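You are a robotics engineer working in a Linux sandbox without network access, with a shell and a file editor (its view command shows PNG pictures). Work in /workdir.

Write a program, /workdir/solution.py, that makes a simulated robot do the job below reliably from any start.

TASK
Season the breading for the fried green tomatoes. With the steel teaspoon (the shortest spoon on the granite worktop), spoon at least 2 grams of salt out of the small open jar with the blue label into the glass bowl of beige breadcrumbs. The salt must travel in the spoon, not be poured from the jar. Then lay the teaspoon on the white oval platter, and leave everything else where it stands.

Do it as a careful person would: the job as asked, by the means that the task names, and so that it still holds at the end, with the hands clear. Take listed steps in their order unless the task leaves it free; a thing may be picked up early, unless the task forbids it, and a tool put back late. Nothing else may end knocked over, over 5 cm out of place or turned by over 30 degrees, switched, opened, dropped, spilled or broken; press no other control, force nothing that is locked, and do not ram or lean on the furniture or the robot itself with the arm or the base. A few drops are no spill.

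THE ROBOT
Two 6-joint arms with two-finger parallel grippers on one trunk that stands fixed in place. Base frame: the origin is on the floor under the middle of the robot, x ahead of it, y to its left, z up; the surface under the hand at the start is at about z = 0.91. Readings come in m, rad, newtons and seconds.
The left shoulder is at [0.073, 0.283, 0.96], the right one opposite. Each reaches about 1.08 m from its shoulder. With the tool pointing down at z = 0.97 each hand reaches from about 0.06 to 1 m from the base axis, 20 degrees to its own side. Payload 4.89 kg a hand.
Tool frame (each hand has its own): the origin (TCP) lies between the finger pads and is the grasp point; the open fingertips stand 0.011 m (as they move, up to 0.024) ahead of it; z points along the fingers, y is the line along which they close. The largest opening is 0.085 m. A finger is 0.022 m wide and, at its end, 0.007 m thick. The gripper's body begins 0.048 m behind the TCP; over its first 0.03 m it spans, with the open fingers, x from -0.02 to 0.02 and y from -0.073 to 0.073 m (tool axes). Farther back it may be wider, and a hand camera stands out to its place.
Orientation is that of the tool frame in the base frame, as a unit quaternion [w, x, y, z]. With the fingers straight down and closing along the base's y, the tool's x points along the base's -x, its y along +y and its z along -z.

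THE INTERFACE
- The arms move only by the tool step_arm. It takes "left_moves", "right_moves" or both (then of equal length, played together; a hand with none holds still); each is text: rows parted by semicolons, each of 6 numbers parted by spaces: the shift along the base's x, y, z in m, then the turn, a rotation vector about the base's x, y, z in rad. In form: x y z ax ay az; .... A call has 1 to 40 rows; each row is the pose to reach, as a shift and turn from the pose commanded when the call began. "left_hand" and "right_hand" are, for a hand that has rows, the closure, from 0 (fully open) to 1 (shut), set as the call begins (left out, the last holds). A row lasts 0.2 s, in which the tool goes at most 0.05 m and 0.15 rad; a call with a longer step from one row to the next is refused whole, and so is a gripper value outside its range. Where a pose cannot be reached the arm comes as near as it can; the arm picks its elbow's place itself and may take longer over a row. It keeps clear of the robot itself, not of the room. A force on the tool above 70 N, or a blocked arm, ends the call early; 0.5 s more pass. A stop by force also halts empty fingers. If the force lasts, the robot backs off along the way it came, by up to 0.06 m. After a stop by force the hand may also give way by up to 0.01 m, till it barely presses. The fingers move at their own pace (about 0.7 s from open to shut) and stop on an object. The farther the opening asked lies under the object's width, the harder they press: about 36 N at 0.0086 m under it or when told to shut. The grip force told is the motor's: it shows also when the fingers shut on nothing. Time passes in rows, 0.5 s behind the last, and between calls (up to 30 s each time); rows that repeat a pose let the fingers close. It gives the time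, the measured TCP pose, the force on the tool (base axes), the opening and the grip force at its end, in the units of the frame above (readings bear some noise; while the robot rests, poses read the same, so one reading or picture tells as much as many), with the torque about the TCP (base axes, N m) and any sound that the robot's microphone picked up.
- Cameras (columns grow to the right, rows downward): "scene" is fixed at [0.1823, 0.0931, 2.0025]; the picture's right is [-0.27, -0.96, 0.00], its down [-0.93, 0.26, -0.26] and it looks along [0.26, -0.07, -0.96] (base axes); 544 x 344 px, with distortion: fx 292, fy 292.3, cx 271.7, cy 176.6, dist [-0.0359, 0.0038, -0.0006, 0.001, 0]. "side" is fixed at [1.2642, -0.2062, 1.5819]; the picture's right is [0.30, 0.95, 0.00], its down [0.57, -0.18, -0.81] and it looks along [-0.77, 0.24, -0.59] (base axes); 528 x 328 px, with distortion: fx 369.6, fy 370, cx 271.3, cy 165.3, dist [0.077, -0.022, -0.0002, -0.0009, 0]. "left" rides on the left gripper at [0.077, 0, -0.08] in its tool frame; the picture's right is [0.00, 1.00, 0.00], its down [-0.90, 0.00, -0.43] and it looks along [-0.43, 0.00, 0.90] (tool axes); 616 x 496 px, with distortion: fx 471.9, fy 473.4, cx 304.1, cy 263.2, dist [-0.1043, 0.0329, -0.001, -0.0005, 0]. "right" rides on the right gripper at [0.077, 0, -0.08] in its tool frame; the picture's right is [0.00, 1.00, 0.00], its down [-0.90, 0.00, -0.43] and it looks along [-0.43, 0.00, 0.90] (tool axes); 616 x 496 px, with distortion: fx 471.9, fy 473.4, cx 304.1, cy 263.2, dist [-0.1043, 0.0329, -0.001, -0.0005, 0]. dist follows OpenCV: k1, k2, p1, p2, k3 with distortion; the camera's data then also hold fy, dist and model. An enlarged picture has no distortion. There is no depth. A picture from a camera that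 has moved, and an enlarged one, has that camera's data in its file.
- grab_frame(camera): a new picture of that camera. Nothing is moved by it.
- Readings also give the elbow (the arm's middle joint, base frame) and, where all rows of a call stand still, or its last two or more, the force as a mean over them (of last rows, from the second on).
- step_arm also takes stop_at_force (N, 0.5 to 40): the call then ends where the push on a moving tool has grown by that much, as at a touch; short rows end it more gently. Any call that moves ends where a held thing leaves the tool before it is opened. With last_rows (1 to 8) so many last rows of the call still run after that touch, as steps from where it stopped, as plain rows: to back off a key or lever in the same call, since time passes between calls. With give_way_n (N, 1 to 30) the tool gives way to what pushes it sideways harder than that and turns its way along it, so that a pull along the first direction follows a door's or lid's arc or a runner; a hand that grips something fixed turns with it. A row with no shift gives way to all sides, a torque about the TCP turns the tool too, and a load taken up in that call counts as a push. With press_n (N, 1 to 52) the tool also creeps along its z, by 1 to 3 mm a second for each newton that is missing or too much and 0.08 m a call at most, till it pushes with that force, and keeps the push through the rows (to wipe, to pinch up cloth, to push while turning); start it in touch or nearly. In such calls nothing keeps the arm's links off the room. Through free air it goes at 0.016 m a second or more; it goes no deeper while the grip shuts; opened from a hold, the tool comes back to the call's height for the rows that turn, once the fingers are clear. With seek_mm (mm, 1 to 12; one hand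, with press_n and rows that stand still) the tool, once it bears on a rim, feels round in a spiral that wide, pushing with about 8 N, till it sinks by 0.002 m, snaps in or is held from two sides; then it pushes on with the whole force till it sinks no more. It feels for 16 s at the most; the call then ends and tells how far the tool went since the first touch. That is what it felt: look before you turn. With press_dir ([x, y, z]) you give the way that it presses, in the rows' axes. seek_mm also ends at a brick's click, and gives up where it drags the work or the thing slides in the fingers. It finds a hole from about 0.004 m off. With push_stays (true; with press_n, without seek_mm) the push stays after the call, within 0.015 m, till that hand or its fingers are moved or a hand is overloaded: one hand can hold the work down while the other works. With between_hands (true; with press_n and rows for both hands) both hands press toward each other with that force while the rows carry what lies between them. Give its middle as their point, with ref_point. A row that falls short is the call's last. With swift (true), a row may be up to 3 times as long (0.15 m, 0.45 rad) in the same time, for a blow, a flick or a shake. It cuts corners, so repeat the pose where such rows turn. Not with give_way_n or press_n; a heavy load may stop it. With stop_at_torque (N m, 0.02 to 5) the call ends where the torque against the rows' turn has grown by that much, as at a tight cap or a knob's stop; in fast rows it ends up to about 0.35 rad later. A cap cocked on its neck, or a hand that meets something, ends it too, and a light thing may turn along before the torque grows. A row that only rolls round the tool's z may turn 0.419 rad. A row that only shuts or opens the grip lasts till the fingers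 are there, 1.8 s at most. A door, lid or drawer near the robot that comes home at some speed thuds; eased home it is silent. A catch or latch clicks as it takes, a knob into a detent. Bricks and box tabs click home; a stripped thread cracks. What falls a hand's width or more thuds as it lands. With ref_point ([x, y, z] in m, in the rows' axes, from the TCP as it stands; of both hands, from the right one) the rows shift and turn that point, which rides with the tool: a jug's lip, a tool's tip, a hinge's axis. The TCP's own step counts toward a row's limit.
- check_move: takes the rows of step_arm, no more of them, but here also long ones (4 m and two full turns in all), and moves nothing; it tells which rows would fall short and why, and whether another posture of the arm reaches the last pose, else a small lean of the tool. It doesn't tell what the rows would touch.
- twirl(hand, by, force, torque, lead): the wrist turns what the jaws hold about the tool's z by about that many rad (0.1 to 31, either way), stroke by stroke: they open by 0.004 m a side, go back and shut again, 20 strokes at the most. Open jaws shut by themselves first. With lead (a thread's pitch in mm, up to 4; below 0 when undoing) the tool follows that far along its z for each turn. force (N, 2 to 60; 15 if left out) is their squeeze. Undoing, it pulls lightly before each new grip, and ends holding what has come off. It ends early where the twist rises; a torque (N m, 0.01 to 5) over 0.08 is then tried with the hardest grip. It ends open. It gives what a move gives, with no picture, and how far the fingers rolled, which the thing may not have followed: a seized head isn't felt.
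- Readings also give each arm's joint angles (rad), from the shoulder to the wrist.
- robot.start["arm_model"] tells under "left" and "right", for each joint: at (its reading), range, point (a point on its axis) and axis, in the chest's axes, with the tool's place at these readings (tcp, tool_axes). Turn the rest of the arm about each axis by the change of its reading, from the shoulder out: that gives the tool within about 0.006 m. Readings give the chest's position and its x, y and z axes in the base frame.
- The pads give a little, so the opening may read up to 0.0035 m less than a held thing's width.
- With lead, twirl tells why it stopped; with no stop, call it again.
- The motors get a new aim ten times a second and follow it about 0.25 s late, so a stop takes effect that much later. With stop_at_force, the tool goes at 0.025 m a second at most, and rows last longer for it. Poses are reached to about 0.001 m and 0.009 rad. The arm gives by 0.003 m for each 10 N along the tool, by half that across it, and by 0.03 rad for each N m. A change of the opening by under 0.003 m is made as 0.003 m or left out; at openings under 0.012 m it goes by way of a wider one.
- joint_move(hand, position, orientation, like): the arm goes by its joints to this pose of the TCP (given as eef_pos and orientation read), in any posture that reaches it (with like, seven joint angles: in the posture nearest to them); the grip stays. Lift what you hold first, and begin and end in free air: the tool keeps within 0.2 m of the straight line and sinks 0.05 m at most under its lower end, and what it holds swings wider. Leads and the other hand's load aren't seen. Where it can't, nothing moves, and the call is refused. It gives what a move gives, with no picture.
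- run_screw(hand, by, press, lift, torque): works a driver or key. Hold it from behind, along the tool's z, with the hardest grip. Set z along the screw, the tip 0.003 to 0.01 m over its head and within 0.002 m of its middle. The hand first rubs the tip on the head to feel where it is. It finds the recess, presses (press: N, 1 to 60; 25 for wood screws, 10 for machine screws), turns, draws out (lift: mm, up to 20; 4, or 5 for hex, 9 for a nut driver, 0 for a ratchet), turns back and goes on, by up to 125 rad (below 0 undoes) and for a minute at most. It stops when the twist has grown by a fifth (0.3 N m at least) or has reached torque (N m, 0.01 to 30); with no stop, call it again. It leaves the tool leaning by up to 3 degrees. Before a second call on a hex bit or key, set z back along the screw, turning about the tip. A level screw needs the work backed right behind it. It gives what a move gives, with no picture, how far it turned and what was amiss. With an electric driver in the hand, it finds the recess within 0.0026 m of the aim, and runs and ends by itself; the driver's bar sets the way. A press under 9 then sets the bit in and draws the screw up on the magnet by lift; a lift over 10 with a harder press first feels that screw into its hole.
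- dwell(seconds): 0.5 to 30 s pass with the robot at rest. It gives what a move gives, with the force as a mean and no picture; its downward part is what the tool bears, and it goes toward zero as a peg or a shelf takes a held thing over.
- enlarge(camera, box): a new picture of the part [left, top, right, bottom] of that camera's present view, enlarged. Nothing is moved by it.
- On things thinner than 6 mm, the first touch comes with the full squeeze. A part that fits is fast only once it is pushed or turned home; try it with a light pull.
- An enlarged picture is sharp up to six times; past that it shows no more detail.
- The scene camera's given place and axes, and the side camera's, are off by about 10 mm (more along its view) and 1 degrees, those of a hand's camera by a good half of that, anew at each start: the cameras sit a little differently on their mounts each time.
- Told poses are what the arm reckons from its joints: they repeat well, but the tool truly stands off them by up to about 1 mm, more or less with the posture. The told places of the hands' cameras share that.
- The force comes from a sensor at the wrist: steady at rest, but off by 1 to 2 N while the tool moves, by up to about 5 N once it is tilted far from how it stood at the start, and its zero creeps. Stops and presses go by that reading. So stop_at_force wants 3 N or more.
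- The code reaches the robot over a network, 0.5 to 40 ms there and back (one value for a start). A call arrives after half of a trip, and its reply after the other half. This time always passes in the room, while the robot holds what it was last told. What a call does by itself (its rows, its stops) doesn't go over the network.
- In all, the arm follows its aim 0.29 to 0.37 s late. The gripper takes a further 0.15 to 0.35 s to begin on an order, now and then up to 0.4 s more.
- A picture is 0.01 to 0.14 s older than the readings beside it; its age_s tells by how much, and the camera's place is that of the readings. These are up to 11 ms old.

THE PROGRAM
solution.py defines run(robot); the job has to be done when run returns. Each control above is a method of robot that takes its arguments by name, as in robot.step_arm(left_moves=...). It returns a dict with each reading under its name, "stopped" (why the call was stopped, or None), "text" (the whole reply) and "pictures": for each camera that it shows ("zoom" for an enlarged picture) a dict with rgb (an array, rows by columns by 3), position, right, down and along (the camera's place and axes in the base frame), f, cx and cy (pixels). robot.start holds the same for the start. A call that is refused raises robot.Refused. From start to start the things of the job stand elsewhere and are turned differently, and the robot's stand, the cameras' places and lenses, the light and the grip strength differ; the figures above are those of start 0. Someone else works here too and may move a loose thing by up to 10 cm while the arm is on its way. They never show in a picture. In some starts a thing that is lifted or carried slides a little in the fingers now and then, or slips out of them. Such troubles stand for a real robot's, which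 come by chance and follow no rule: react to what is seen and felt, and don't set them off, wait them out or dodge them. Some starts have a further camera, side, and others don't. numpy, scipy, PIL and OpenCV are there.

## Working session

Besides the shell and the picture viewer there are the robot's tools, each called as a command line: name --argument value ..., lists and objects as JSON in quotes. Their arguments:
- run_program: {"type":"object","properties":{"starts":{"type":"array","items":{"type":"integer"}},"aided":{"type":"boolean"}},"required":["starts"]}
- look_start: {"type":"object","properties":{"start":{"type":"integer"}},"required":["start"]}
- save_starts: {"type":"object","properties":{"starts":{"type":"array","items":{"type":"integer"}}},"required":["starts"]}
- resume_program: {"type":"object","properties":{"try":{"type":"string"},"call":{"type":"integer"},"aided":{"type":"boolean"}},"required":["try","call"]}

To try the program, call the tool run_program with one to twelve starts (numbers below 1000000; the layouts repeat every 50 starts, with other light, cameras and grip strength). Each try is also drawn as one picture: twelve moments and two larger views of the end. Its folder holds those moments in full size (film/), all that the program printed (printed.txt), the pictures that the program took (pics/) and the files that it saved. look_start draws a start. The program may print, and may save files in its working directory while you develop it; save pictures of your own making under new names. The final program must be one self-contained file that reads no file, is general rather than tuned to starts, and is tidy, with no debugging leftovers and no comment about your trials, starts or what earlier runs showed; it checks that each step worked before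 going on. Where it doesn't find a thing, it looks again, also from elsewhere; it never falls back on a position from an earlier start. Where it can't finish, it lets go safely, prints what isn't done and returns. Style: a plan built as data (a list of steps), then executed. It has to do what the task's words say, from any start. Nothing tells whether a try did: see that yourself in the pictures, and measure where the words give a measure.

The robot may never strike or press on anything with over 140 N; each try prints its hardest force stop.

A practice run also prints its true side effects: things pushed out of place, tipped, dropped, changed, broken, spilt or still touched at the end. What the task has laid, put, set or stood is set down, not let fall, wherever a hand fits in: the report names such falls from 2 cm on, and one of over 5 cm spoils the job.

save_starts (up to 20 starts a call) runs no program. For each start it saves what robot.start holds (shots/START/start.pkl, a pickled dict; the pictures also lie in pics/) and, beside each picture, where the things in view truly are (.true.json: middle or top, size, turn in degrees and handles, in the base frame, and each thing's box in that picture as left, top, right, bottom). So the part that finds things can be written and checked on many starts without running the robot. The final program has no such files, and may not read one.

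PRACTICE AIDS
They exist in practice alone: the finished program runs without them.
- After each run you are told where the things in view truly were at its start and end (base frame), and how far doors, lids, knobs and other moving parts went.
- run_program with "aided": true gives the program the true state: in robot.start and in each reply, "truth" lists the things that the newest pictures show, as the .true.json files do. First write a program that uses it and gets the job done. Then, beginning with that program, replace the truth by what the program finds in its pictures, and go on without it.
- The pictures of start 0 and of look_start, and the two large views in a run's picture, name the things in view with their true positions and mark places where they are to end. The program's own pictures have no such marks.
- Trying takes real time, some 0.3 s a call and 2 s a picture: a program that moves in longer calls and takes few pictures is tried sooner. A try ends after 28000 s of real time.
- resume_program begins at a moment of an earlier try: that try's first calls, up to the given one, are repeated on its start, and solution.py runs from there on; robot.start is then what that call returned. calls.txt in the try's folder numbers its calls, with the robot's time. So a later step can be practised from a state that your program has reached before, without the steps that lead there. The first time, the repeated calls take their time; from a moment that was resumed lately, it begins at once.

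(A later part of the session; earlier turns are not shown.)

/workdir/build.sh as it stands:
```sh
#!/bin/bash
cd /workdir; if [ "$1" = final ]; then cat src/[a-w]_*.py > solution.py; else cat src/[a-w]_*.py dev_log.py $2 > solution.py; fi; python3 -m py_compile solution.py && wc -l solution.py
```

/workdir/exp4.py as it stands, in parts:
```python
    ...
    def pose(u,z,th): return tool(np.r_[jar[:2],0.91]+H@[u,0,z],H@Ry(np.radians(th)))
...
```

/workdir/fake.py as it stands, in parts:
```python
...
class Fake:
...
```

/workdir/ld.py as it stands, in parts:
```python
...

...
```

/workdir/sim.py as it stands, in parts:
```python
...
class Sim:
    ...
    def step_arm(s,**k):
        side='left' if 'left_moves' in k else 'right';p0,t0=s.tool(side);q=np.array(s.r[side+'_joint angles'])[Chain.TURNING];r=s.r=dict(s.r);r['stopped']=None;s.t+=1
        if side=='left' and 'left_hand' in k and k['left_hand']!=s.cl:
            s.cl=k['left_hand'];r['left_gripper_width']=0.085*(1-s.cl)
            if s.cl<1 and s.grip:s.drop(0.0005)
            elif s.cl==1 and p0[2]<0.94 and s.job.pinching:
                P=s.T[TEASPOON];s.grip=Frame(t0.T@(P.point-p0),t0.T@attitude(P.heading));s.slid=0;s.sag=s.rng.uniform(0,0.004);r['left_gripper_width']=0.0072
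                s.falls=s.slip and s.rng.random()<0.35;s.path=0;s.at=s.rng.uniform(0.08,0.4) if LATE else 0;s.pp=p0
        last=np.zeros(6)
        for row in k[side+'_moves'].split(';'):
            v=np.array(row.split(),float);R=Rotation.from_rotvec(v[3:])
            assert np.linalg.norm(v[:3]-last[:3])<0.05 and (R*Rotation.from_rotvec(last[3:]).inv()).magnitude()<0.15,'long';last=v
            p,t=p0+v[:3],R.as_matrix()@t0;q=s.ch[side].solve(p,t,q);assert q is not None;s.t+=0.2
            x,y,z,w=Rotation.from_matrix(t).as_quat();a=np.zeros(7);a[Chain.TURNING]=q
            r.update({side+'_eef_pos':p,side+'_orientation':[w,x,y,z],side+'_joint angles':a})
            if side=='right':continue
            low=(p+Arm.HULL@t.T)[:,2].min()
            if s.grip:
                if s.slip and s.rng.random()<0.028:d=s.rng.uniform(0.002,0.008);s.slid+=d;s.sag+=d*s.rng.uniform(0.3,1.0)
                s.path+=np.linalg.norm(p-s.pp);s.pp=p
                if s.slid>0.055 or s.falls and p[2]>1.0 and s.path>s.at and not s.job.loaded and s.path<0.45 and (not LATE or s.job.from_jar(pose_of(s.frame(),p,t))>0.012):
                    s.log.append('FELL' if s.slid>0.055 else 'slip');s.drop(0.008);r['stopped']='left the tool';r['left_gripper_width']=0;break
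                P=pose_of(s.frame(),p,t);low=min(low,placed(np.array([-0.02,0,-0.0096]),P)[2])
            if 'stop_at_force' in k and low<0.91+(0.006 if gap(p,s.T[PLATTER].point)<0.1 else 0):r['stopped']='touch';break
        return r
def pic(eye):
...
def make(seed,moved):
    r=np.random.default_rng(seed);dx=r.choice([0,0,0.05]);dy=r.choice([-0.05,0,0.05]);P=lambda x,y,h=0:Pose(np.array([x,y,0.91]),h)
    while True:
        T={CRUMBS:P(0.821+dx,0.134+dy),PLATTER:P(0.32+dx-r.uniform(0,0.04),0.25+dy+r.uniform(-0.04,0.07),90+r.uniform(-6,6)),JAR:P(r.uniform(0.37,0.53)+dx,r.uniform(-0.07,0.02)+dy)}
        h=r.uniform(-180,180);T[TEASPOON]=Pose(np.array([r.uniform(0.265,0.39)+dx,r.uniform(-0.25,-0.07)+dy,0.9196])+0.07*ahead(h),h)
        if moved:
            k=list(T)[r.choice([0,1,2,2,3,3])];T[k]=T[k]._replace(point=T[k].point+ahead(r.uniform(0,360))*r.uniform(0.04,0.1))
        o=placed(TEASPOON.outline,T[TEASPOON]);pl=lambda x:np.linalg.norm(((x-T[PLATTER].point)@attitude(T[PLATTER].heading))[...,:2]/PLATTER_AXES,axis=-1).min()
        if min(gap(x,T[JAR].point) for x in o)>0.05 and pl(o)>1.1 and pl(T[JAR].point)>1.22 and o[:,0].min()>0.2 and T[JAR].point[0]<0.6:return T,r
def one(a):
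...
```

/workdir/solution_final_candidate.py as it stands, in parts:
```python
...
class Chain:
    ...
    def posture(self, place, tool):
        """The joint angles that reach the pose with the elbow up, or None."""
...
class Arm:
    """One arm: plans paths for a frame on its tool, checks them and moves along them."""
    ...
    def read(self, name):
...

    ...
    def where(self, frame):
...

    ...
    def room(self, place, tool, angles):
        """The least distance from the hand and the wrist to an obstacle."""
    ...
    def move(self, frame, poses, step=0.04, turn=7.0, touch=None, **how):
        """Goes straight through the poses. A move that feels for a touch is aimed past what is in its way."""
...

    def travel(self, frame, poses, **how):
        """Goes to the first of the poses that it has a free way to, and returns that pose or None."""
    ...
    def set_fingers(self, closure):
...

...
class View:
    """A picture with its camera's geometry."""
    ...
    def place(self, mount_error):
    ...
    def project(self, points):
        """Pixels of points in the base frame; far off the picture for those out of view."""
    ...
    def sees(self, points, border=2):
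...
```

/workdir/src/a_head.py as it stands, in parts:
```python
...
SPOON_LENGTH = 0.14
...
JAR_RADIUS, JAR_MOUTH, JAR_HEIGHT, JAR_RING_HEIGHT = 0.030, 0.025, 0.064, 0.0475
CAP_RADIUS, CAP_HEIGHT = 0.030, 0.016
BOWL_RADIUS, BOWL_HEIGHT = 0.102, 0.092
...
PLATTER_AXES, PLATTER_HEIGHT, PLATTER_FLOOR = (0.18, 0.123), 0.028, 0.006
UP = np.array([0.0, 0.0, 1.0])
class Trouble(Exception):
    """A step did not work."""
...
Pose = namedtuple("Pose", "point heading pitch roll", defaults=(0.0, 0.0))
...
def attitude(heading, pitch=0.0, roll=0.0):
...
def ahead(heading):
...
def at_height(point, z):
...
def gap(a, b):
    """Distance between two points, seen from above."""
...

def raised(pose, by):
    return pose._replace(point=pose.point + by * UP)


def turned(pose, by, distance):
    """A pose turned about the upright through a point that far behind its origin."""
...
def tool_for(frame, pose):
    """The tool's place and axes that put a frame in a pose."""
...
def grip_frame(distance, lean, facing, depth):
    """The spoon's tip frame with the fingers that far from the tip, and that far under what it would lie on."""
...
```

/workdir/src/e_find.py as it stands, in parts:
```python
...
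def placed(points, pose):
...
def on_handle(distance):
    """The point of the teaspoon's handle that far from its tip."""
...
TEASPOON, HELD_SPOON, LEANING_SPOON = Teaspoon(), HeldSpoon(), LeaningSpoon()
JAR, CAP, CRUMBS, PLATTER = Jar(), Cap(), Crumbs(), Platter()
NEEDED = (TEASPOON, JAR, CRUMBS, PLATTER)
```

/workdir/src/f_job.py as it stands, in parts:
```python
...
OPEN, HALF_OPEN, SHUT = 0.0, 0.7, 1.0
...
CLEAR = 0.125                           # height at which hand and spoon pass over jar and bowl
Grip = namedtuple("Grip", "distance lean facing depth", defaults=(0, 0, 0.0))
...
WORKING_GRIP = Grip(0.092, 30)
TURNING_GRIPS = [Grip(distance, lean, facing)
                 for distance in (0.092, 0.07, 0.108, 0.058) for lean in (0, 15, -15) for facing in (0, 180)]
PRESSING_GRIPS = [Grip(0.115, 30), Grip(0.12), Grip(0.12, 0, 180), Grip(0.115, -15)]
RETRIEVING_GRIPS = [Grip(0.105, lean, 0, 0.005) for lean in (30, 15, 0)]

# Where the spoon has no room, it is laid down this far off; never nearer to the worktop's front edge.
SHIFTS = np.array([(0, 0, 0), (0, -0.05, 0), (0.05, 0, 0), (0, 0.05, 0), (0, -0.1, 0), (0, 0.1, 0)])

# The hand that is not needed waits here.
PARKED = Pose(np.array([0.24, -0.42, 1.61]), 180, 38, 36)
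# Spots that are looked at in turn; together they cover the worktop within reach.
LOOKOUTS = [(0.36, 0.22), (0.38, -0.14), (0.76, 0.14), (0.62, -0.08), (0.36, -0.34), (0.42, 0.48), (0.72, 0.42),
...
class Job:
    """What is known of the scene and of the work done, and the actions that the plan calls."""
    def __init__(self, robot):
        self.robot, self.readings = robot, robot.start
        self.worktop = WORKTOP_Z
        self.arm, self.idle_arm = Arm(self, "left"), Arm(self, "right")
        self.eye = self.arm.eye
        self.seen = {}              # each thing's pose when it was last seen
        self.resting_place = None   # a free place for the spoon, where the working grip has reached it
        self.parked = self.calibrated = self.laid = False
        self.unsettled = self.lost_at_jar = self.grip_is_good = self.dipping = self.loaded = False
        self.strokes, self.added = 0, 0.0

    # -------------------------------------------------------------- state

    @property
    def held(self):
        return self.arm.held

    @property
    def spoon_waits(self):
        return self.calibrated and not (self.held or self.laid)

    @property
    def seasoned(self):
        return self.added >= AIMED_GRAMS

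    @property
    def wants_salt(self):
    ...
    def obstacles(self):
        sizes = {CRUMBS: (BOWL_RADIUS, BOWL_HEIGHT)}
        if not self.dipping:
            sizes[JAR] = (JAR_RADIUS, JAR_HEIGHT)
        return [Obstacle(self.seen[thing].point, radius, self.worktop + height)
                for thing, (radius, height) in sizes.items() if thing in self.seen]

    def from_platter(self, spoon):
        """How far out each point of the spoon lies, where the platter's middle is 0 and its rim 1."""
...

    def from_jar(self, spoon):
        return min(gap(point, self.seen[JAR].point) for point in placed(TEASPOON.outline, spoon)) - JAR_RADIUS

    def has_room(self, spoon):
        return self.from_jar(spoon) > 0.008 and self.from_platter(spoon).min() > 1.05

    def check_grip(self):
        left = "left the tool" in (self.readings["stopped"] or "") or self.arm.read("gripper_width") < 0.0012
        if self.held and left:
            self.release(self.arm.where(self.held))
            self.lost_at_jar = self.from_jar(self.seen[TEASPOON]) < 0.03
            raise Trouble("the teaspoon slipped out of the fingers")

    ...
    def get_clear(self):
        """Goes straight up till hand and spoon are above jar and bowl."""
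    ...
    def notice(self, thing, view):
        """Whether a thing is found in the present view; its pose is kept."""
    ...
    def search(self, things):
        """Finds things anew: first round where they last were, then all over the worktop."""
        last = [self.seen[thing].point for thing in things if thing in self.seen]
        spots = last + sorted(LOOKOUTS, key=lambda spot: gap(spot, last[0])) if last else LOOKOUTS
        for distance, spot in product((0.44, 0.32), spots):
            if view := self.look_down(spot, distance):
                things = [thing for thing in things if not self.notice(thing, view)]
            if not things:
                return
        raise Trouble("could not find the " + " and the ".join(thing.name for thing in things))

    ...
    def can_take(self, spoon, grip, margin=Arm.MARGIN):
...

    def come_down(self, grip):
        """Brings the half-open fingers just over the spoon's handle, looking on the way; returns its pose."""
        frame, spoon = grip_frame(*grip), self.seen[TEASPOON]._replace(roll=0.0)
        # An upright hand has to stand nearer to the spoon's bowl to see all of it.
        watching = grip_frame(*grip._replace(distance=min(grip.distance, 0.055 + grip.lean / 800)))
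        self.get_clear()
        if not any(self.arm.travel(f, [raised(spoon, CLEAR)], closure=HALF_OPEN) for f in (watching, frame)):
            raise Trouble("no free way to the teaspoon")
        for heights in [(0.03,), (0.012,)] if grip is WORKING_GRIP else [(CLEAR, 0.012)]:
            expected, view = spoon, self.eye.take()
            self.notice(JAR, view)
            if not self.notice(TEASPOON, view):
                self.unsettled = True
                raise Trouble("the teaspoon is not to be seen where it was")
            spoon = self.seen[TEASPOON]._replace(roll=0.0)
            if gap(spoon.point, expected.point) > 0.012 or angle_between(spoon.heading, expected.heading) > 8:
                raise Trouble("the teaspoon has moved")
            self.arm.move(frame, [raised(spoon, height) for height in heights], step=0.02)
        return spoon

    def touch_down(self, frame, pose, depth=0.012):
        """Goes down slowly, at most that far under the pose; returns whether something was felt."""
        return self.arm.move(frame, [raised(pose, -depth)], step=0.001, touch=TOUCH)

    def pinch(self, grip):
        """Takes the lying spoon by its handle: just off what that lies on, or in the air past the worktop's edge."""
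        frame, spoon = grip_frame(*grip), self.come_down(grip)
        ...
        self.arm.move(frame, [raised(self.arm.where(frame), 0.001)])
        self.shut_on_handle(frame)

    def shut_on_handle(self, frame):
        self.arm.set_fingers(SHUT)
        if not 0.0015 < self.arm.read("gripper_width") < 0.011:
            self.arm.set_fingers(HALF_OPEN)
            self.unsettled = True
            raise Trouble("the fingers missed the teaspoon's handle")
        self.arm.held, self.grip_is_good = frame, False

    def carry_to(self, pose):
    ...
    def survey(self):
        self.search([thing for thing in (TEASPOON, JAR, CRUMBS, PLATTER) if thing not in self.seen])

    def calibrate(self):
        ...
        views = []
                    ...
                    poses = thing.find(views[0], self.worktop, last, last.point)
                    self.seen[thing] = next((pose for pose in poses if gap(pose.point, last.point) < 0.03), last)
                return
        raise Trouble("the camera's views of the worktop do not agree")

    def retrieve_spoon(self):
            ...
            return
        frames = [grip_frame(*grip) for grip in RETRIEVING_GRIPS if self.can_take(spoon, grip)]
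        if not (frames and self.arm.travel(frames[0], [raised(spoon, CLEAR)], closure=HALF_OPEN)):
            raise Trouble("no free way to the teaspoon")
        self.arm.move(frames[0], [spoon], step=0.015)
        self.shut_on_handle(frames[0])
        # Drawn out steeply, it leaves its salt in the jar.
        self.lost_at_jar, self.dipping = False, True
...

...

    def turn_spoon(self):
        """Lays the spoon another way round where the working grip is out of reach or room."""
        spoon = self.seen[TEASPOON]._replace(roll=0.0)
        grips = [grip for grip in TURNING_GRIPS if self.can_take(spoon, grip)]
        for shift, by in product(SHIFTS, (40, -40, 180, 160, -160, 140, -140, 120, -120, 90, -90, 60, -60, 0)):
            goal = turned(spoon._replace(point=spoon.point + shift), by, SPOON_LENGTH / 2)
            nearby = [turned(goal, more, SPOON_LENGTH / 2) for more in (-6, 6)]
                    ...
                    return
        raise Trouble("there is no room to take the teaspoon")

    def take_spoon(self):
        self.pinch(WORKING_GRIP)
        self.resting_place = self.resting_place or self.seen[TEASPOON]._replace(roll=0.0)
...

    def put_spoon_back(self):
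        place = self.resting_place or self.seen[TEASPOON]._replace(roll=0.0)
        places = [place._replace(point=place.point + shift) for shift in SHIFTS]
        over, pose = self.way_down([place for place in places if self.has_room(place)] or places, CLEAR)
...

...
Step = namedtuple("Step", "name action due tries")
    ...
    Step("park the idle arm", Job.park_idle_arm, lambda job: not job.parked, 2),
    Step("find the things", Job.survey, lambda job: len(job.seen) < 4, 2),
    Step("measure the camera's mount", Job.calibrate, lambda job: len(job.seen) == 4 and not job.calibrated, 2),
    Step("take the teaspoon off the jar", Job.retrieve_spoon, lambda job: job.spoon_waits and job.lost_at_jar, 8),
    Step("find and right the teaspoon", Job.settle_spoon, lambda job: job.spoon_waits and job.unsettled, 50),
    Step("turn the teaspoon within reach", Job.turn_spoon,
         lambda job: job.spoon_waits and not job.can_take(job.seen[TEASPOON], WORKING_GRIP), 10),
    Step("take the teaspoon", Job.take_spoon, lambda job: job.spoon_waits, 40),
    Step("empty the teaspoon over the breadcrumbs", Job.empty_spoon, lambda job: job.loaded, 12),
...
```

View /workdir/v/a.png

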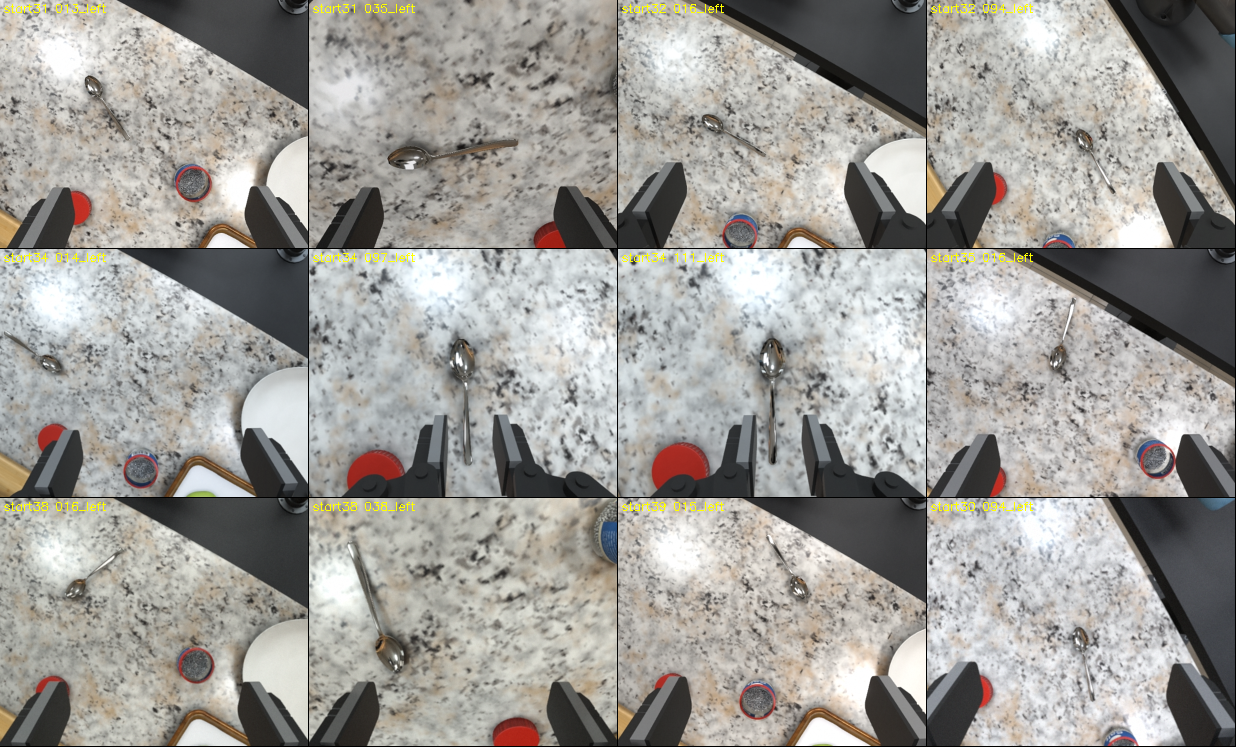

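```bash
cd /workdir && python3 - <<'E'
def sub(p,pairs):
    s=open(p).read()
    for a,b in pairs:
        assert s.count(a)==1,(p,a,s.count(a))
        s=s.replace(a,b)
    open(p,'w').write(s)
sub('src/f_job.py',[
('''RETRIEVING_GRIPS =''','''SLIDING_GRIPS = [Grip(0.024, 0, facing, -0.004) for facing in (0, 180, 30, -30, 150, -150, 60, -60, 120, -120, 90, -90)]
RETRIEVING_GRIPS ='''),
('''0.1, 0)])

# The hand that is not''','''0.1, 0)])
# Where the fingers have no room round its handle, it is slid this far along the worktop.
SLIDE = 0.05

# The hand that is not'''),
('''        self.parked = self.calibrated = self.laid = False
        self.unsettled = self.lost_at_jar = self.grip_is_good = self.dipping = self.loaded = False
''','''        self.missed = set()         # how far from its tip the fingers have missed the spoon where it now lies
        self.parked = self.calibrated = self.laid = False
        self.unsettled = self.lost_at_jar = self.hemmed_in = False
        self.grip_is_good = self.dipping = self.loaded = False
'''),
('''    @property
    def spoon_waits(self):''','''    @property
    def unseen(self):
        return [thing for thing in NEEDED if thing not in self.seen]

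    @property
    def spoon_waits(self):'''),
('''sizes = {CRUMBS: (BOWL_RADIUS, BOWL_HEIGHT)}''','''sizes = {CRUMBS: (BOWL_RADIUS, BOWL_HEIGHT), CAP: (CAP_RADIUS, CAP_HEIGHT)}'''),
('''    def from_jar(self, spoon):
        return min(gap(point, self.seen[JAR].point) for point in placed(TEASPOON.outline, spoon)) - JAR_RADIUS

    def has_room(self, spoon):
        return self.from_jar(spoon) > 0.008 and self.from_platter(spoon).min() > 1.05
''','''    def from_jar(self, spoon):
        return gap(placed(TEASPOON.outline, spoon).T, self.seen[JAR].point).min() - JAR_RADIUS

    def from_obstacles(self, spoon):
        points = placed(TEASPOON.outline, spoon).T
        return np.array([gap(points, obstacle.centre).min() - obstacle.radius for obstacle in self.obstacles()])

    def has_room(self, spoon):
        return self.from_obstacles(spoon).min() > 0.008 and self.from_platter(spoon).min() > 1.05
'''),
('''                things = [thing for thing in things if not self.notice(thing, view)]
''','''                self.notice(CAP, view)
                things = [thing for thing in things if not self.notice(thing, view)]
'''),
('''    def come_down(self, grip):''','''    def usable(self, grips):
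        """Those of the grips that reach the spoon where it lies, and have not missed it there."""
        return [grip for grip in grips if grip.distance not in self.missed and self.can_take(self.seen[TEASPOON], grip)]

    def come_down(self, grip):'''),
('''just over the spoon's handle, looking''','''just over the spoon, looking'''),
('''        # An upright hand has to stand nearer to the spoon's bowl to see all of it.
        watching = grip_frame(*grip._replace(distance=min(grip.distance, 0.055 + grip.lean / 800)))
''','''        # The more upright the hand, the nearer to the spoon's bowl it has to stand to see all of it.
        watching = grip_frame(*grip._replace(distance=0.055 + grip.lean / 800))
'''),
('''            self.notice(JAR, view)
            if not self.notice(TEASPOON, view):''','''            self.notice(JAR, view)
            self.notice(CAP, view)
            if not self.notice(TEASPOON, view):'''),
('''        self.shut_on_handle(frame)

    def shut_on_handle(self, frame):
        self.arm.set_fingers(SHUT)
        if not 0.0015 < self.arm.read("gripper_width") < 0.011:
            self.arm.set_fingers(HALF_OPEN)
            self.unsettled = True
            raise Trouble("the fingers missed the teaspoon's handle")
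        self.arm.held, self.grip_is_good = frame, False
''','''        self.shut_on_handle(grip)

    def shut_on_handle(self, grip):
        self.arm.set_fingers(SHUT)
        if not 0.0015 < self.arm.read("gripper_width") < 0.011:
            self.arm.set_fingers(HALF_OPEN)
            self.unsettled = True
            self.missed.add(grip.distance)
            raise Trouble("the fingers missed the teaspoon's handle")
        self.arm.held, self.grip_is_good, self.missed = grip_frame(*grip), False, set()

    def press(self, grip):
        """Sets the shut fingertips on the lying spoon; returns the grip's frame and the spoon's pose."""
        frame, spoon = grip_frame(*grip), self.come_down(grip)
        self.arm.set_fingers(SHUT)
        self.touch_down(frame, spoon)
        return frame, spoon
'''),
('''        self.search([thing for thing in (TEASPOON, JAR, CRUMBS, PLATTER) if thing not in self.seen])''','''        self.search(self.unseen)'''),
('''< 0.03), last)
                return''','''< 0.03), last)
                self.notice(CAP, views[0])
                return'''),
('''        frames = [grip_frame(*grip) for grip in RETRIEVING_GRIPS if self.can_take(spoon, grip)]
        if not (frames and self.arm.travel(frames[0], [raised(spoon, CLEAR)], closure=HALF_OPEN)):
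            raise Trouble("no free way to the teaspoon")
        self.arm.move(frames[0], [spoon], step=0.015)
        self.shut_on_handle(frames[0])
''','''        grip = next((grip for grip in RETRIEVING_GRIPS if self.can_take(spoon, grip)), None)
        if not (grip and self.arm.travel(grip_frame(*grip), [raised(spoon, CLEAR)], closure=HALF_OPEN)):
            raise Trouble("no free way to the teaspoon")
        self.arm.move(grip_frame(*grip), [spoon], step=0.015)
        self.shut_on_handle(grip)
'''),
('''        spoon = self.seen[TEASPOON]
        grip = next((grip for grip in PRESSING_GRIPS if self.can_take(spoon, grip)), None)
        if grip and abs(spoon.roll) > 10 and not self.seasoned:
            frame, spoon = grip_frame(*grip), self.come_down(grip)
            self.arm.set_fingers(SHUT)
            self.touch_down(frame, spoon)
            self.arm.move(frame, [raised(spoon, 0.012)], step=0.003)
        self.unsettled = False

''','''        grips = self.usable(PRESSING_GRIPS)
        if grips and abs(self.seen[TEASPOON].roll) > 10 and not self.seasoned:
            frame, spoon = self.press(grips[0])
            self.arm.move(frame, [raised(spoon, 0.012)], step=0.003)
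        self.unsettled = False

    def slide_spoon(self):
        """With the fingertips in its bowl, draws the spoon away from what hems it in, and pushes nothing with it."""
        spoon = self.seen[TEASPOON]._replace(roll=0.0)
        home = self.resting_place or spoon
        least = np.minimum(self.from_obstacles(spoon) - 0.001, 0.008)

        def slid(pose, way, share=1.0):
            return pose._replace(point=pose.point + share * SLIDE * ahead(way))

        def is_free(way):
            apart = np.min([self.from_obstacles(slid(spoon, way, share)) for share in np.linspace(0, 1, 6)], 0)
            goal = slid(spoon, way)
            return (apart > least).all() and self.has_room(goal) and goal.point[0] > min(spoon.point[0], home.point[0])

        def cost(way):
            return gap(slid(spoon, way).point, home.point) - 2 * self.from_obstacles(slid(spoon, way)).min()

        for way, grip in product(sorted(filter(is_free, range(0, 360, 15)), key=cost), self.usable(SLIDING_GRIPS)):
            if all(self.can_take(slid(spoon, way, share), grip) for share in (0.5, 1.0)):
                frame, _ = self.press(grip)
                self.unsettled, self.hemmed_in, self.missed = True, False, set()
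                self.seen[TEASPOON], start = slid(spoon, way), raised(self.arm.where(frame), -0.0015)
                self.arm.move(frame, [start, slid(start, way)], step=0.004)
                self.arm.move(frame, [raised(slid(start, way), 0.012)], step=0.003)
                return
        raise Trouble("there is no room to take the teaspoon")

'''),
('''        grips = [grip for grip in TURNING_GRIPS if self.can_take(spoon, grip)]
''','''        grips = self.usable(TURNING_GRIPS)
'''),
('''                    return
        raise Trouble("there is no room to take the teaspoon")

    def take_spoon''','''                    return
        self.hemmed_in = True

    def take_spoon'''),
('''lambda job: len(job.seen) < 4, 2)''','''lambda job: job.unseen, 2)'''),
('''lambda job: len(job.seen) == 4 and not job.calibrated, 2)''','''lambda job: not (job.unseen or job.calibrated), 2)'''),
('''    Step("turn the teaspoon within reach", Job.turn_spoon,
         lambda job: job.spoon_waits and not job.can_take(job.seen[TEASPOON], WORKING_GRIP), 10),
''','''    Step("slide the teaspoon into the open", Job.slide_spoon, lambda job: job.spoon_waits and job.hemmed_in, 6),
    Step("turn the teaspoon within reach", Job.turn_spoon,
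         lambda job: job.spoon_waits and not job.usable([WORKING_GRIP]), 16),
'''),
])
E
grep -n "def gap" -A3 src/a_head.py; ./build.sh final; awk 'length>120{print FILENAME": "FNR}' src/*.py
```

```text
71:def gap(a, b):
72-    """Distance between two points, seen from above."""
73-    return np.hypot(a[0] - b[0], a[1] - b[1])
74-
1336 solution.py
```

```bash
cd /workdir && python3 - <<'E'
def sub(p,pairs):
    s=open(p).read()
    for a,b in pairs:
        assert s.count(a)==1,(p,a,s.count(a))
        s=s.replace(a,b)
    open(p,'w').write(s)
sub('src/f_job.py',[('''    def put_spoon_back(self):
''','''    def put_spoon_back(self):
        self.get_clear()
''')])
sub('sim.py',[
('''            low=(p+Arm.HULL@t.T)[:,2].min()
''','''            low=(p+Arm.HULL@t.T)[:,2].min()
            if not s.grip and s.cl==1 and low<0.9125 and 'stop_at_force' not in k:
                P=s.T[TEASPOON];s.T[TEASPOON]=P._replace(point=P.point+at_height(p-s.prev,0))
                if gap(p,s.prev)>0.002 and 'slid' not in s.log[-1:]:s.log.append('slid')
            s.prev=p
            for th,top in((CAP,0.926),(JAR,0.974)):
                H=p+Arm.HULL@t.T
                if not s.job.dipping and (np.maximum(gap(H.T,s.T[th].point)-0.03,H[:,2]-top)<-0.003).any() and 'HIT '+th.name not in s.log:s.log.append('HIT '+th.name)
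'''),
('''        if moved:
''','''        T[CAP]=P(0.57+dx,-0.2+dy)
        if moved>1:
            th=CAP if moved==2 else JAR;T[TEASPOON]=Pose(at_height(T[th].point+ahead(r.uniform(0,360))*r.uniform(0.03,0.1),0.9196)+0.07*ahead(h),h)
            o=placed(TEASPOON.outline,T[TEASPOON]);d=[gap(o.T,T[k].point).min()-0.03 for k in(th,CAP,JAR)];pl=np.linalg.norm(((o-T[PLATTER].point)@attitude(T[PLATTER].heading))[...,:2]/PLATTER_AXES,axis=-1).min()
            if 0<min(d) and d[0]<0.02 and pl>1.02 and o[:,0].max()<0.648+dx and not((o[:,0]>0.458+dx)&(o[:,1]>0.028+dy)).any() and np.linalg.norm(((T[JAR].point-T[PLATTER].point)@attitude(T[PLATTER].heading))[:2]/PLATTER_AXES)>1.22:return T,r
            continue
        if moved:
'''),
("min(gap(x,T[JAR].point) for x in o)>0.05","min(gap(o.T,T[k].point).min() for k in(JAR,CAP))>0.05"),
])
E
export OMP_NUM_THREADS=1; time python3 sim.py 0 30 2 | cut -c1-200
```

```text
10 bowl(0.87,0.18,0) plat(0.34,0.27,94) salt(0.56,0.02,0) teas(0.54,-0.10,120) jar'(0.62,-0.15,0) t=185 
     1x slid
13 bowl(0.87,0.18,0) plat(0.36,0.32,87) salt(0.52,0.01,0) teas(0.50,-0.16,163) jar'(0.62,-0.15,0) t=576 
     1x FELL
24 bowl(0.82,0.08,0) plat(0.32,0.24,94) salt(0.48,-0.10,0) teas(0.50,-0.23,126) jar'(0.57,-0.25,0) t=36 
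     3x slide into the open: there is no room to take. | 3x take: no free way to. | 1x Not done: that is less than 2 g. | 1x Not done: is not on the platter.
27 bowl(0.82,0.18,0) plat(0.28,0.30,92) salt(0.42,0.05,0) teas(0.55,-0.05,122) jar'(0.57,-0.15,0) t=413 
     1x slid
28 bowl(0.82,0.18,0) plat(0.28,0.27,88) salt(0.39,0.02,0) teas(0.49,-0.16,156) jar'(0.57,-0.15,0) t=190 
     1x slid
5 of 30
real	0m23.065s
user	0m43.446s
sys	0m0.261s
```

```bash
cd /workdir && python3 - <<'E'
def sub(p,pairs):
    s=open(p).read()
    for a,b in pairs:
        assert s.count(a)==1,(p,a,s.count(a))
        s=s.replace(a,b)
    open(p,'w').write(s)
s=open('src/f_job.py').read()
a=s.index('    def slide_spoon(self):');b=s.index('    def turn_spoon(self):')
s=s[:a]+'''    def slide_spoon(self):
        """With the fingertips in its bowl, draws the spoon away from what hems it in."""
        spoon = self.seen[TEASPOON]._replace(roll=0.0)
        for shift, grip in product(self.free_shifts(spoon), self.usable(SLIDING_GRIPS)):
            if all(self.can_take(shifted(spoon, share * shift), grip) for share in (0.5, 1.0)):
                frame, spoon = self.press(grip)
                self.seen[TEASPOON] = shifted(spoon, shift)
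                self.unsettled, self.hemmed_in, self.missed = True, False, set()
                start = raised(self.arm.where(frame), -0.0015)
                self.arm.move(frame, [start, shifted(start, shift), raised(shifted(start, shift), 0.012)], step=0.004)
                return
        raise Trouble("there is no room to take the teaspoon")

'''+s[b:]
open('src/f_job.py','w').write(s)
sub('src/f_job.py',[('''    def check_grip(self):''','''    def free_shifts(self, spoon):
        """Slides of the spoon that push nothing and keep it on the worktop; the best way into the open first."""
        least = np.minimum(self.from_obstacles(spoon) - 0.001, 0.008)
        spare = placed(on_handle(SPOON_LENGTH / 2), spoon)[0] - self.seen[PLATTER].point[0]
        costs = {}
        for heading in range(0, 360, 15):
            shift = SLIDE * ahead(heading)
            apart = np.array([self.from_obstacles(shifted(spoon, share * shift)) for share in np.linspace(0, 1, 6)])
            if (apart > least).all() and -shift[0] <= max(spare, 0) and self.has_room(shifted(spoon, shift)):
                costs[heading] = gap(spoon.point + shift, (self.resting_place or spoon).point) - 2 * apart[-1].min()
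        return [SLIDE * ahead(heading) for heading in sorted(costs, key=costs.get)]

    def check_grip(self):'''),
("goal = turned(spoon._replace(point=spoon.point + shift), by, SPOON_LENGTH / 2)","goal = turned(shifted(spoon, shift), by, SPOON_LENGTH / 2)"),
("places = [place._replace(point=place.point + shift) for shift in SHIFTS]","places = [shifted(place, shift) for shift in SHIFTS]"),
])
sub('src/a_head.py',[('''def raised(pose, by):
    return pose._replace(point=pose.point + by * UP)
''','''def shifted(pose, shift):
    return pose._replace(point=pose.point + shift)


def raised(pose, by):
    return shifted(pose, by * UP)
''')])
E
./build.sh final; awk 'length>120{print FILENAME": "FNR}' src/*.py
export OMP_NUM_THREADS=1; python3 sim.py 0 200 2 > o1.txt; python3 sim.py 0 200 3 > o2.txt; for f in o1.txt o2.txt; do echo $f; grep -c slid $f; tail -1 $f; grep -B1 -E "Not done|HIT|CRASH|FELL" $f | grep -v '^--' | cut -c1-190 | head -40; done
```

```text
1339 solution.py
o1.txt
42
45 of 200
13 bowl(0.87,0.18,0) plat(0.36,0.32,87) salt(0.52,0.01,0) teas(0.50,-0.16,163) jar'(0.62,-0.15,0) t=576 
     1x FELL
30 bowl(0.82,0.08,0) plat(0.30,0.17,91) salt(0.50,-0.04,0) teas(0.56,-0.34,-62) jar'(0.57,-0.25,0) t=68 
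     3x slide into the open: there is no room to take. | 3x take: the left arm finds no free way. | 1x Not done: that is less than 2 g. | 1x Not done: is not on the platter.
38 bowl(0.82,0.13,0) plat(0.29,0.26,90) salt(0.51,-0.07,0) teas(0.63,-0.27,-74) jar'(0.57,-0.20,0) t=67 
     3x slide into the open: there is no room to take. | 3x take: the left arm finds no free way. | 1x Not done: that is less than 2 g. | 1x Not done: is not on the platter.
53 bowl(0.87,0.08,0) plat(0.33,0.21,96) salt(0.54,-0.12,0) teas(0.55,-0.25,117) jar'(0.62,-0.25,0) t=39 
     3x slide into the open: there is no room to take. | 3x take: no free way to. | 1x Not done: that is less than 2 g. | 1x Not done: is not on the platter.
62 bowl(0.82,0.13,0) plat(0.31,0.28,84) salt(0.39,-0.02,0) teas(0.60,-0.24,44) jar'(0.57,-0.20,0) t=35 
     3x slide into the open: there is no room to take. | 3x take: no free way to. | 1x Not done: that is less than 2 g. | 1x Not done: is not on the platter.
65 bowl(0.82,0.08,0) plat(0.30,0.20,87) salt(0.52,-0.07,0) teas(0.63,-0.32,-80) jar'(0.57,-0.25,0) t=296 
     3x slide into the open: there is no room to take. | 3x take: the left arm finds no free way. | 1x Not done: that is less than 2 g. | 1x Not done: is not on the platter. | 1x HIT jar's c
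67 bowl(0.87,0.13,0) plat(0.37,0.23,85) salt(0.50,0.01,0) teas(0.60,-0.32,-123) jar'(0.62,-0.20,0) t=46 
     3x slide into the open: there is no room to take. | 3x take: no free way to. | 1x Not done: that is less than 2 g. | 1x Not done: is not on the platter.
73 bowl(0.87,0.13,0) plat(0.35,0.23,94) salt(0.56,-0.05,0) teas(0.55,-0.23,-121) jar'(0.62,-0.20,0) t=320 
     1x slid | 1x FELL
80 bowl(0.87,0.18,0) plat(0.36,0.33,88) salt(0.52,0.01,0) teas(0.69,-0.17,14) jar'(0.62,-0.15,0) t=132 
     3x slide into the open: there is no room to take. | 1x HIT jar's cap
83 bowl(0.87,0.08,0) plat(0.34,0.18,91) salt(0.43,-0.09,0) teas(0.55,-0.28,157) jar'(0.62,-0.25,0) t=35 
     3x slide into the open: there is no room to take. | 3x take: no free way to. | 1x Not done: that is less than 2 g. | 1x Not done: is not on the platter.
85 bowl(0.87,0.08,0) plat(0.35,0.21,90) salt(0.56,-0.05,0) teas(0.57,-0.33,-97) jar'(0.62,-0.25,0) t=65 
     3x slide into the open: there is no room to take. | 3x take: the left arm finds no free way. | 1x Not done: that is less than 2 g. | 1x Not done: is not on the platter.
91 bowl(0.87,0.08,0) plat(0.33,0.25,88) salt(0.55,-0.04,0) teas(0.60,-0.34,-78) jar'(0.62,-0.25,0) t=69 
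     3x slide into the open: there is no room to take. | 3x take: the left arm finds no free way. | 1x Not done: that is less than 2 g. | 1x Not done: is not on the platter.
94 bowl(0.82,0.08,0) plat(0.30,0.25,84) salt(0.47,-0.06,0) teas(0.62,-0.20,91) jar'(0.57,-0.25,0) t=35 
     3x slide into the open: there is no room to take. | 3x take: no free way to. | 1x Not done: that is less than 2 g. | 1x Not done: is not on the platter.
111 bowl(0.82,0.08,0) plat(0.31,0.24,86) salt(0.38,-0.10,0) teas(0.53,-0.34,-138) jar'(0.57,-0.25,0) t=33 
     3x slide into the open: there is no room to take. | 3x take: no free way to. | 1x Not done: that is less than 2 g. | 1x Not done: is not on the platter.
125 bowl(0.82,0.18,0) plat(0.32,0.34,94) salt(0.46,0.04,0) teas(0.60,-0.24,-93) jar'(0.57,-0.15,0) t=964 
     35x take: the fingers missed's handle. | 3x slide into the open: there is no room to take. | 1x Not done: is not on the platter. | 1x slid | 1x FELL
126 bowl(0.82,0.08,0) plat(0.29,0.17,93) salt(0.44,-0.08,0) teas(0.63,-0.23,71) jar'(0.57,-0.25,0) t=35 
     3x slide into the open: there is no room to take. | 3x take: no free way to. | 1x Not done: that is less than 2 g. | 1x Not done: is not on the platter.
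128 bowl(0.87,0.13,0) plat(0.34,0.24,92) salt(0.52,-0.04,0) teas(0.59,-0.33,-123) jar'(0.62,-0.20,0) t=49 
     3x slide into the open: there is no room to take. | 3x take: no free way to. | 1x Not done: that is less than 2 g. | 1x Not done: is not on the platter.
139 bowl(0.82,0.13,0) plat(0.28,0.31,93) salt(0.45,-0.06,0) teas(0.59,-0.16,-31) jar'(0.57,-0.20,0) t=113 
     3x put down for a new grip: cannot be brought there. | 1x Not done: that is less than 2 g.
141 bowl(0.82,0.18,0) plat(0.28,0.26,86) salt(0.46,0.03,0) teas(0.64,-0.28,-42) jar'(0.57,-0.15,0) t=203 
     15x turn within reach: is not to be seen where it was. | 3x take: no free way to. | 1x Not done: that is less than 2 g. | 1x Not done: is not on the platter.
146 bowl(0.87,0.18,0) plat(0.36,0.27,90) salt(0.55,0.01,0) teas(0.69,-0.16,45) jar'(0.62,-0.15,0) t=38 
     3x slide into the open: there is no room to take. | 3x take: no free way to. | 1x Not done: that is less than 2 g. | 1x Not done: is not on the platter.
o2.txt
60
62 of 200
5 bowl(0.87,0.18,0) plat(0.34,0.32,87) salt(0.43,0.01,0) teas(0.56,-0.02,-33) jar'(0.62,-0.15,0) t=160 
     16x turn within reach: is not to be seen where it was. | 3x take: no free way to. | 1x Not done: that is less than 2 g. | 1x Not done: is not on the platter.
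141 bowl(0.82,0.18,0) plat(0.28,0.26,86) salt(0.46,0.03,0) teas(0.52,-0.09,-42) jar'(0.57,-0.15,0) t=186 
     15x turn within reach: is not to be seen where it was. | 3x take: no free way to. | 1x Not done: that is less than 2 g. | 1x Not done: is not on the platter.
193 bowl(0.82,0.13,0) plat(0.29,0.26,90) salt(0.39,-0.06,0) teas(0.52,0.01,50) jar'(0.57,-0.20,0) t=972 
     37x take: the fingers missed's handle. | 3x slide into the open: there is no room to take. | 1x Not done: is not on the platter. | 1x FELL
```

```bash
cd /workdir && cat > t51.py <<'E'
import sys;sys.argv=sys.argv[:1]+sys.argv[1:]
exec(open('/workdir/sim.py').read().split("if __name__")[0])
for a in sys.argv[1:]:
    seed,m=map(int,a.split(':'));T,r=make(seed,m);S=Sim(seed,T,r,0);J=Job(S);J.seen=dict(T);J.calibrated=True;sp=T[TEASPOON]
    why=[]
    for g in SLIDING_GRIPS:
        o=''
        for P in (sp,raised(sp,CLEAR)):
            pl,t=tool_for(grip_frame(*g),P);q=J.arm.chain.posture(pl,t);o+='x' if q is None else '%d,'%(1000*J.arm.room(pl,t,q))
        why.append(o)
    print(a,'shifts',len(J.free_shifts(sp)),'from',J.from_obstacles(sp).round(3),'turn',[tuple(g[:3]) for g in J.usable(TURNING_GRIPS)][:4],' '.join(why))
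E
export OMP_NUM_THREADS=1; python3 t51.py 30:2 38:2 53:2 62:2 67:2 83:2 94:2 111:2 126:2 146:2 5:3 141:3
```

```text
30:2 shifts 12 from [0.335 0.015 0.142] turn [] 14,x 14,x 26,x 10,x 10,x 26,x 25,x 10,x 10,x 25,x 13,x 13,x
38:2 shifts 11 from [0.25  0.007 0.077] turn [] 19,x 19,x 13,x xx 29,x 13,x 16,x 22,x 22,x 16,x 14,x 14,x
53:2 shifts 15 from [0.353 0.016 0.105] turn [(0.07, 15, 180), (0.07, -15, 0), (0.058, 15, 180), (0.058, -15, 0)] 3,x 3,x 1,x 2,x 2,x 1,x 9,x 13,x 13,x 9,x 19,x 19,x
62:2 shifts 13 from [0.329 0.007 0.258] turn [] 0,x 0,x 1,x 6,x 6,x 1,x 0,x 12,x 12,x 0,x xx 3,x
67:2 shifts 13 from [0.286 0.013 0.238] turn [] xx xx xx xx xx xx xx xx xx xx xx xx
83:2 shifts 13 from [0.352 0.015 0.194] turn [] 3,x 3,x 5,x 14,x 14,x xx 3,x 19,x 19,x 3,x 11,x 11,x
94:2 shifts 12 from [0.246 0.009 0.171] turn [] 1,x 1,x 4,x 1,x 1,x 4,x 13,x 1,x 1,x 13,x 8,x 8,x
111:2 shifts 10 from [0.278 0.004 0.228] turn [] xx xx xx xx xx xx xx xx xx xx xx xx
126:2 shifts 13 from [0.265 0.01  0.212] turn [] 1,x 1,x 1,x 1,x 1,x 1,x 11,x 1,x 1,x 11,x 12,x 12,x
146:2 shifts 13 from [0.287 0.01  0.176] turn [] 1,x 1,x 1,x 1,x 1,x 1,x 13,x 1,x 1,x 13,x 12,x 12,x
5:3 shifts 12 from [0.263 0.107 0.007] turn [(0.07, 0, 180), (0.07, 15, 180), (0.07, -15, 180), (0.058, 0, 180)] xx 46,70, 35,64, 46,74, 46,74, 35,64, 27,64, 42,65, 42,65, 27,64, 26,64, 26,64,
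141:3 shifts 11 from [0.294 0.044 0.017] turn [(0.07, 0, 180), (0.07, 15, 180), (0.07, -15, 180), (0.058, 0, 180)] xx 46,73, 45,79, 36,67, 36,67, 45,79, 32,70, 30,69, 30,69, 32,70, 31,67, 31,67,
```

```bash
cd /workdir && cat > t52.py <<'E'
exec(open('/workdir/fake.py').read())
Js=[Job(Fake(n)) for n in range(30)]
sp=Pose(np.array([0.4,0,0.9196]),0)
def vis(J,g):
    place,tool=tool_for(grip_frame(*g),raised(sp,CLEAR));e=J.eye;right,down,along=(tool@e.axes).T
    v=View(dict(e.first,position=place+tool@e.origin,right=right,down=down,along=along));o=placed(TEASPOON.outline,sp);px=v.project(o)
    return v.sees(o).mean(),px[:,1].min(),px[:,1].max()
for lean in (30,20,15,0,-15,-20):
    for facing in (0,60,90,180):
        r=[]
        for d in (0.055+lean/800,0.07+(lean/800-0.015)*np.cos(np.radians(facing)),0.07+(lean/500-0.03)*np.cos(np.radians(facing))):
            a=np.array([vis(J,Grip(d,lean,facing)) for J in Js]);r.append('d=%.3f %.2f rows %4d..%3d'%(d,a[:,0].min(),a[:,1].min(),a[:,2].max()))
        print(lean,facing,' | '.join(r))
E
export OMP_NUM_THREADS=1; python3 t52.py
```

```text
30 0 d=0.092 1.00 rows  171..438 | d=0.092 1.00 rows  171..438 | d=0.100 1.00 rows  157..424
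30 60 d=0.092 1.00 rows  248..399 | d=0.081 1.00 rows  259..409 | d=0.085 1.00 rows  255..406
30 90 d=0.092 1.00 rows  317..380 | d=0.070 1.00 rows  318..381 | d=0.070 1.00 rows  318..381
30 180 d=0.092 0.80 rows  258..530 | d=0.048 1.00 rows  177..444 | d=0.040 1.00 rows  163..430
20 0 d=0.080 1.00 rows  150..416 | d=0.080 1.00 rows  150..416 | d=0.080 1.00 rows  150..416
20 60 d=0.080 1.00 rows  221..369 | d=0.075 1.00 rows  226..373 | d=0.075 1.00 rows  226..373
20 90 d=0.080 1.00 rows  280..342 | d=0.070 1.00 rows  280..342 | d=0.070 1.00 rows  280..342
20 180 d=0.080 1.00 rows  193..458 | d=0.060 1.00 rows  154..424 | d=0.060 1.00 rows  154..424
15 0 d=0.074 1.00 rows  141..405 | d=0.074 1.00 rows  141..405 | d=0.070 1.00 rows  149..411
15 60 d=0.074 1.00 rows  208..354 | d=0.072 1.00 rows  209..355 | d=0.070 1.00 rows  211..357
15 90 d=0.074 1.00 rows  261..323 | d=0.070 1.00 rows  261..323 | d=0.070 1.00 rows  261..323
15 180 d=0.074 1.00 rows  159..425 | d=0.066 1.00 rows  144..413 | d=0.070 1.00 rows  152..419
0 0 d=0.055 1.00 rows   91..351 | d=0.055 1.00 rows   91..351 | d=0.040 1.00 rows  126..372
0 60 d=0.055 1.00 rows  144..291 | d=0.062 1.00 rows  136..285 | d=0.055 1.00 rows  144..291
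0 90 d=0.055 1.00 rows  182..246 | d=0.070 1.00 rows  182..246 | d=0.070 1.00 rows  182..246
0 180 d=0.055 1.00 rows   20..315 | d=0.085 1.00 rows   92..361 | d=0.100 1.00 rows  126..381
-15 0 d=0.036 1.00 rows   40..291 | d=0.036 1.00 rows   40..291 | d=0.010 1.00 rows  104..321
-15 60 d=0.036 1.00 rows   74..224 | d=0.053 1.00 rows   53..211 | d=0.040 1.00 rows   69..221
-15 90 d=0.036 1.00 rows   94..165 | d=0.070 1.00 rows   94..165 | d=0.070 1.00 rows   94..165
-15 180 d=0.036 0.69 rows -172..204 | d=0.104 1.00 rows   37..301 | d=0.130 1.00 rows   99..331
-20 0 d=0.030 1.00 rows   32..275 | d=0.030 1.00 rows   32..275 | d=0.000 1.00 rows  104..306
-20 60 d=0.030 1.00 rows   58..207 | d=0.050 1.00 rows   33..192 | d=0.035 1.00 rows   52..203
-20 90 d=0.030 1.00 rows   71..144 | d=0.070 1.00 rows   72..145 | d=0.070 1.00 rows   72..145
-20 180 d=0.030 0.61 rows -251..173 | d=0.110 1.00 rows   28..285 | d=0.140 1.00 rows   98..317
```

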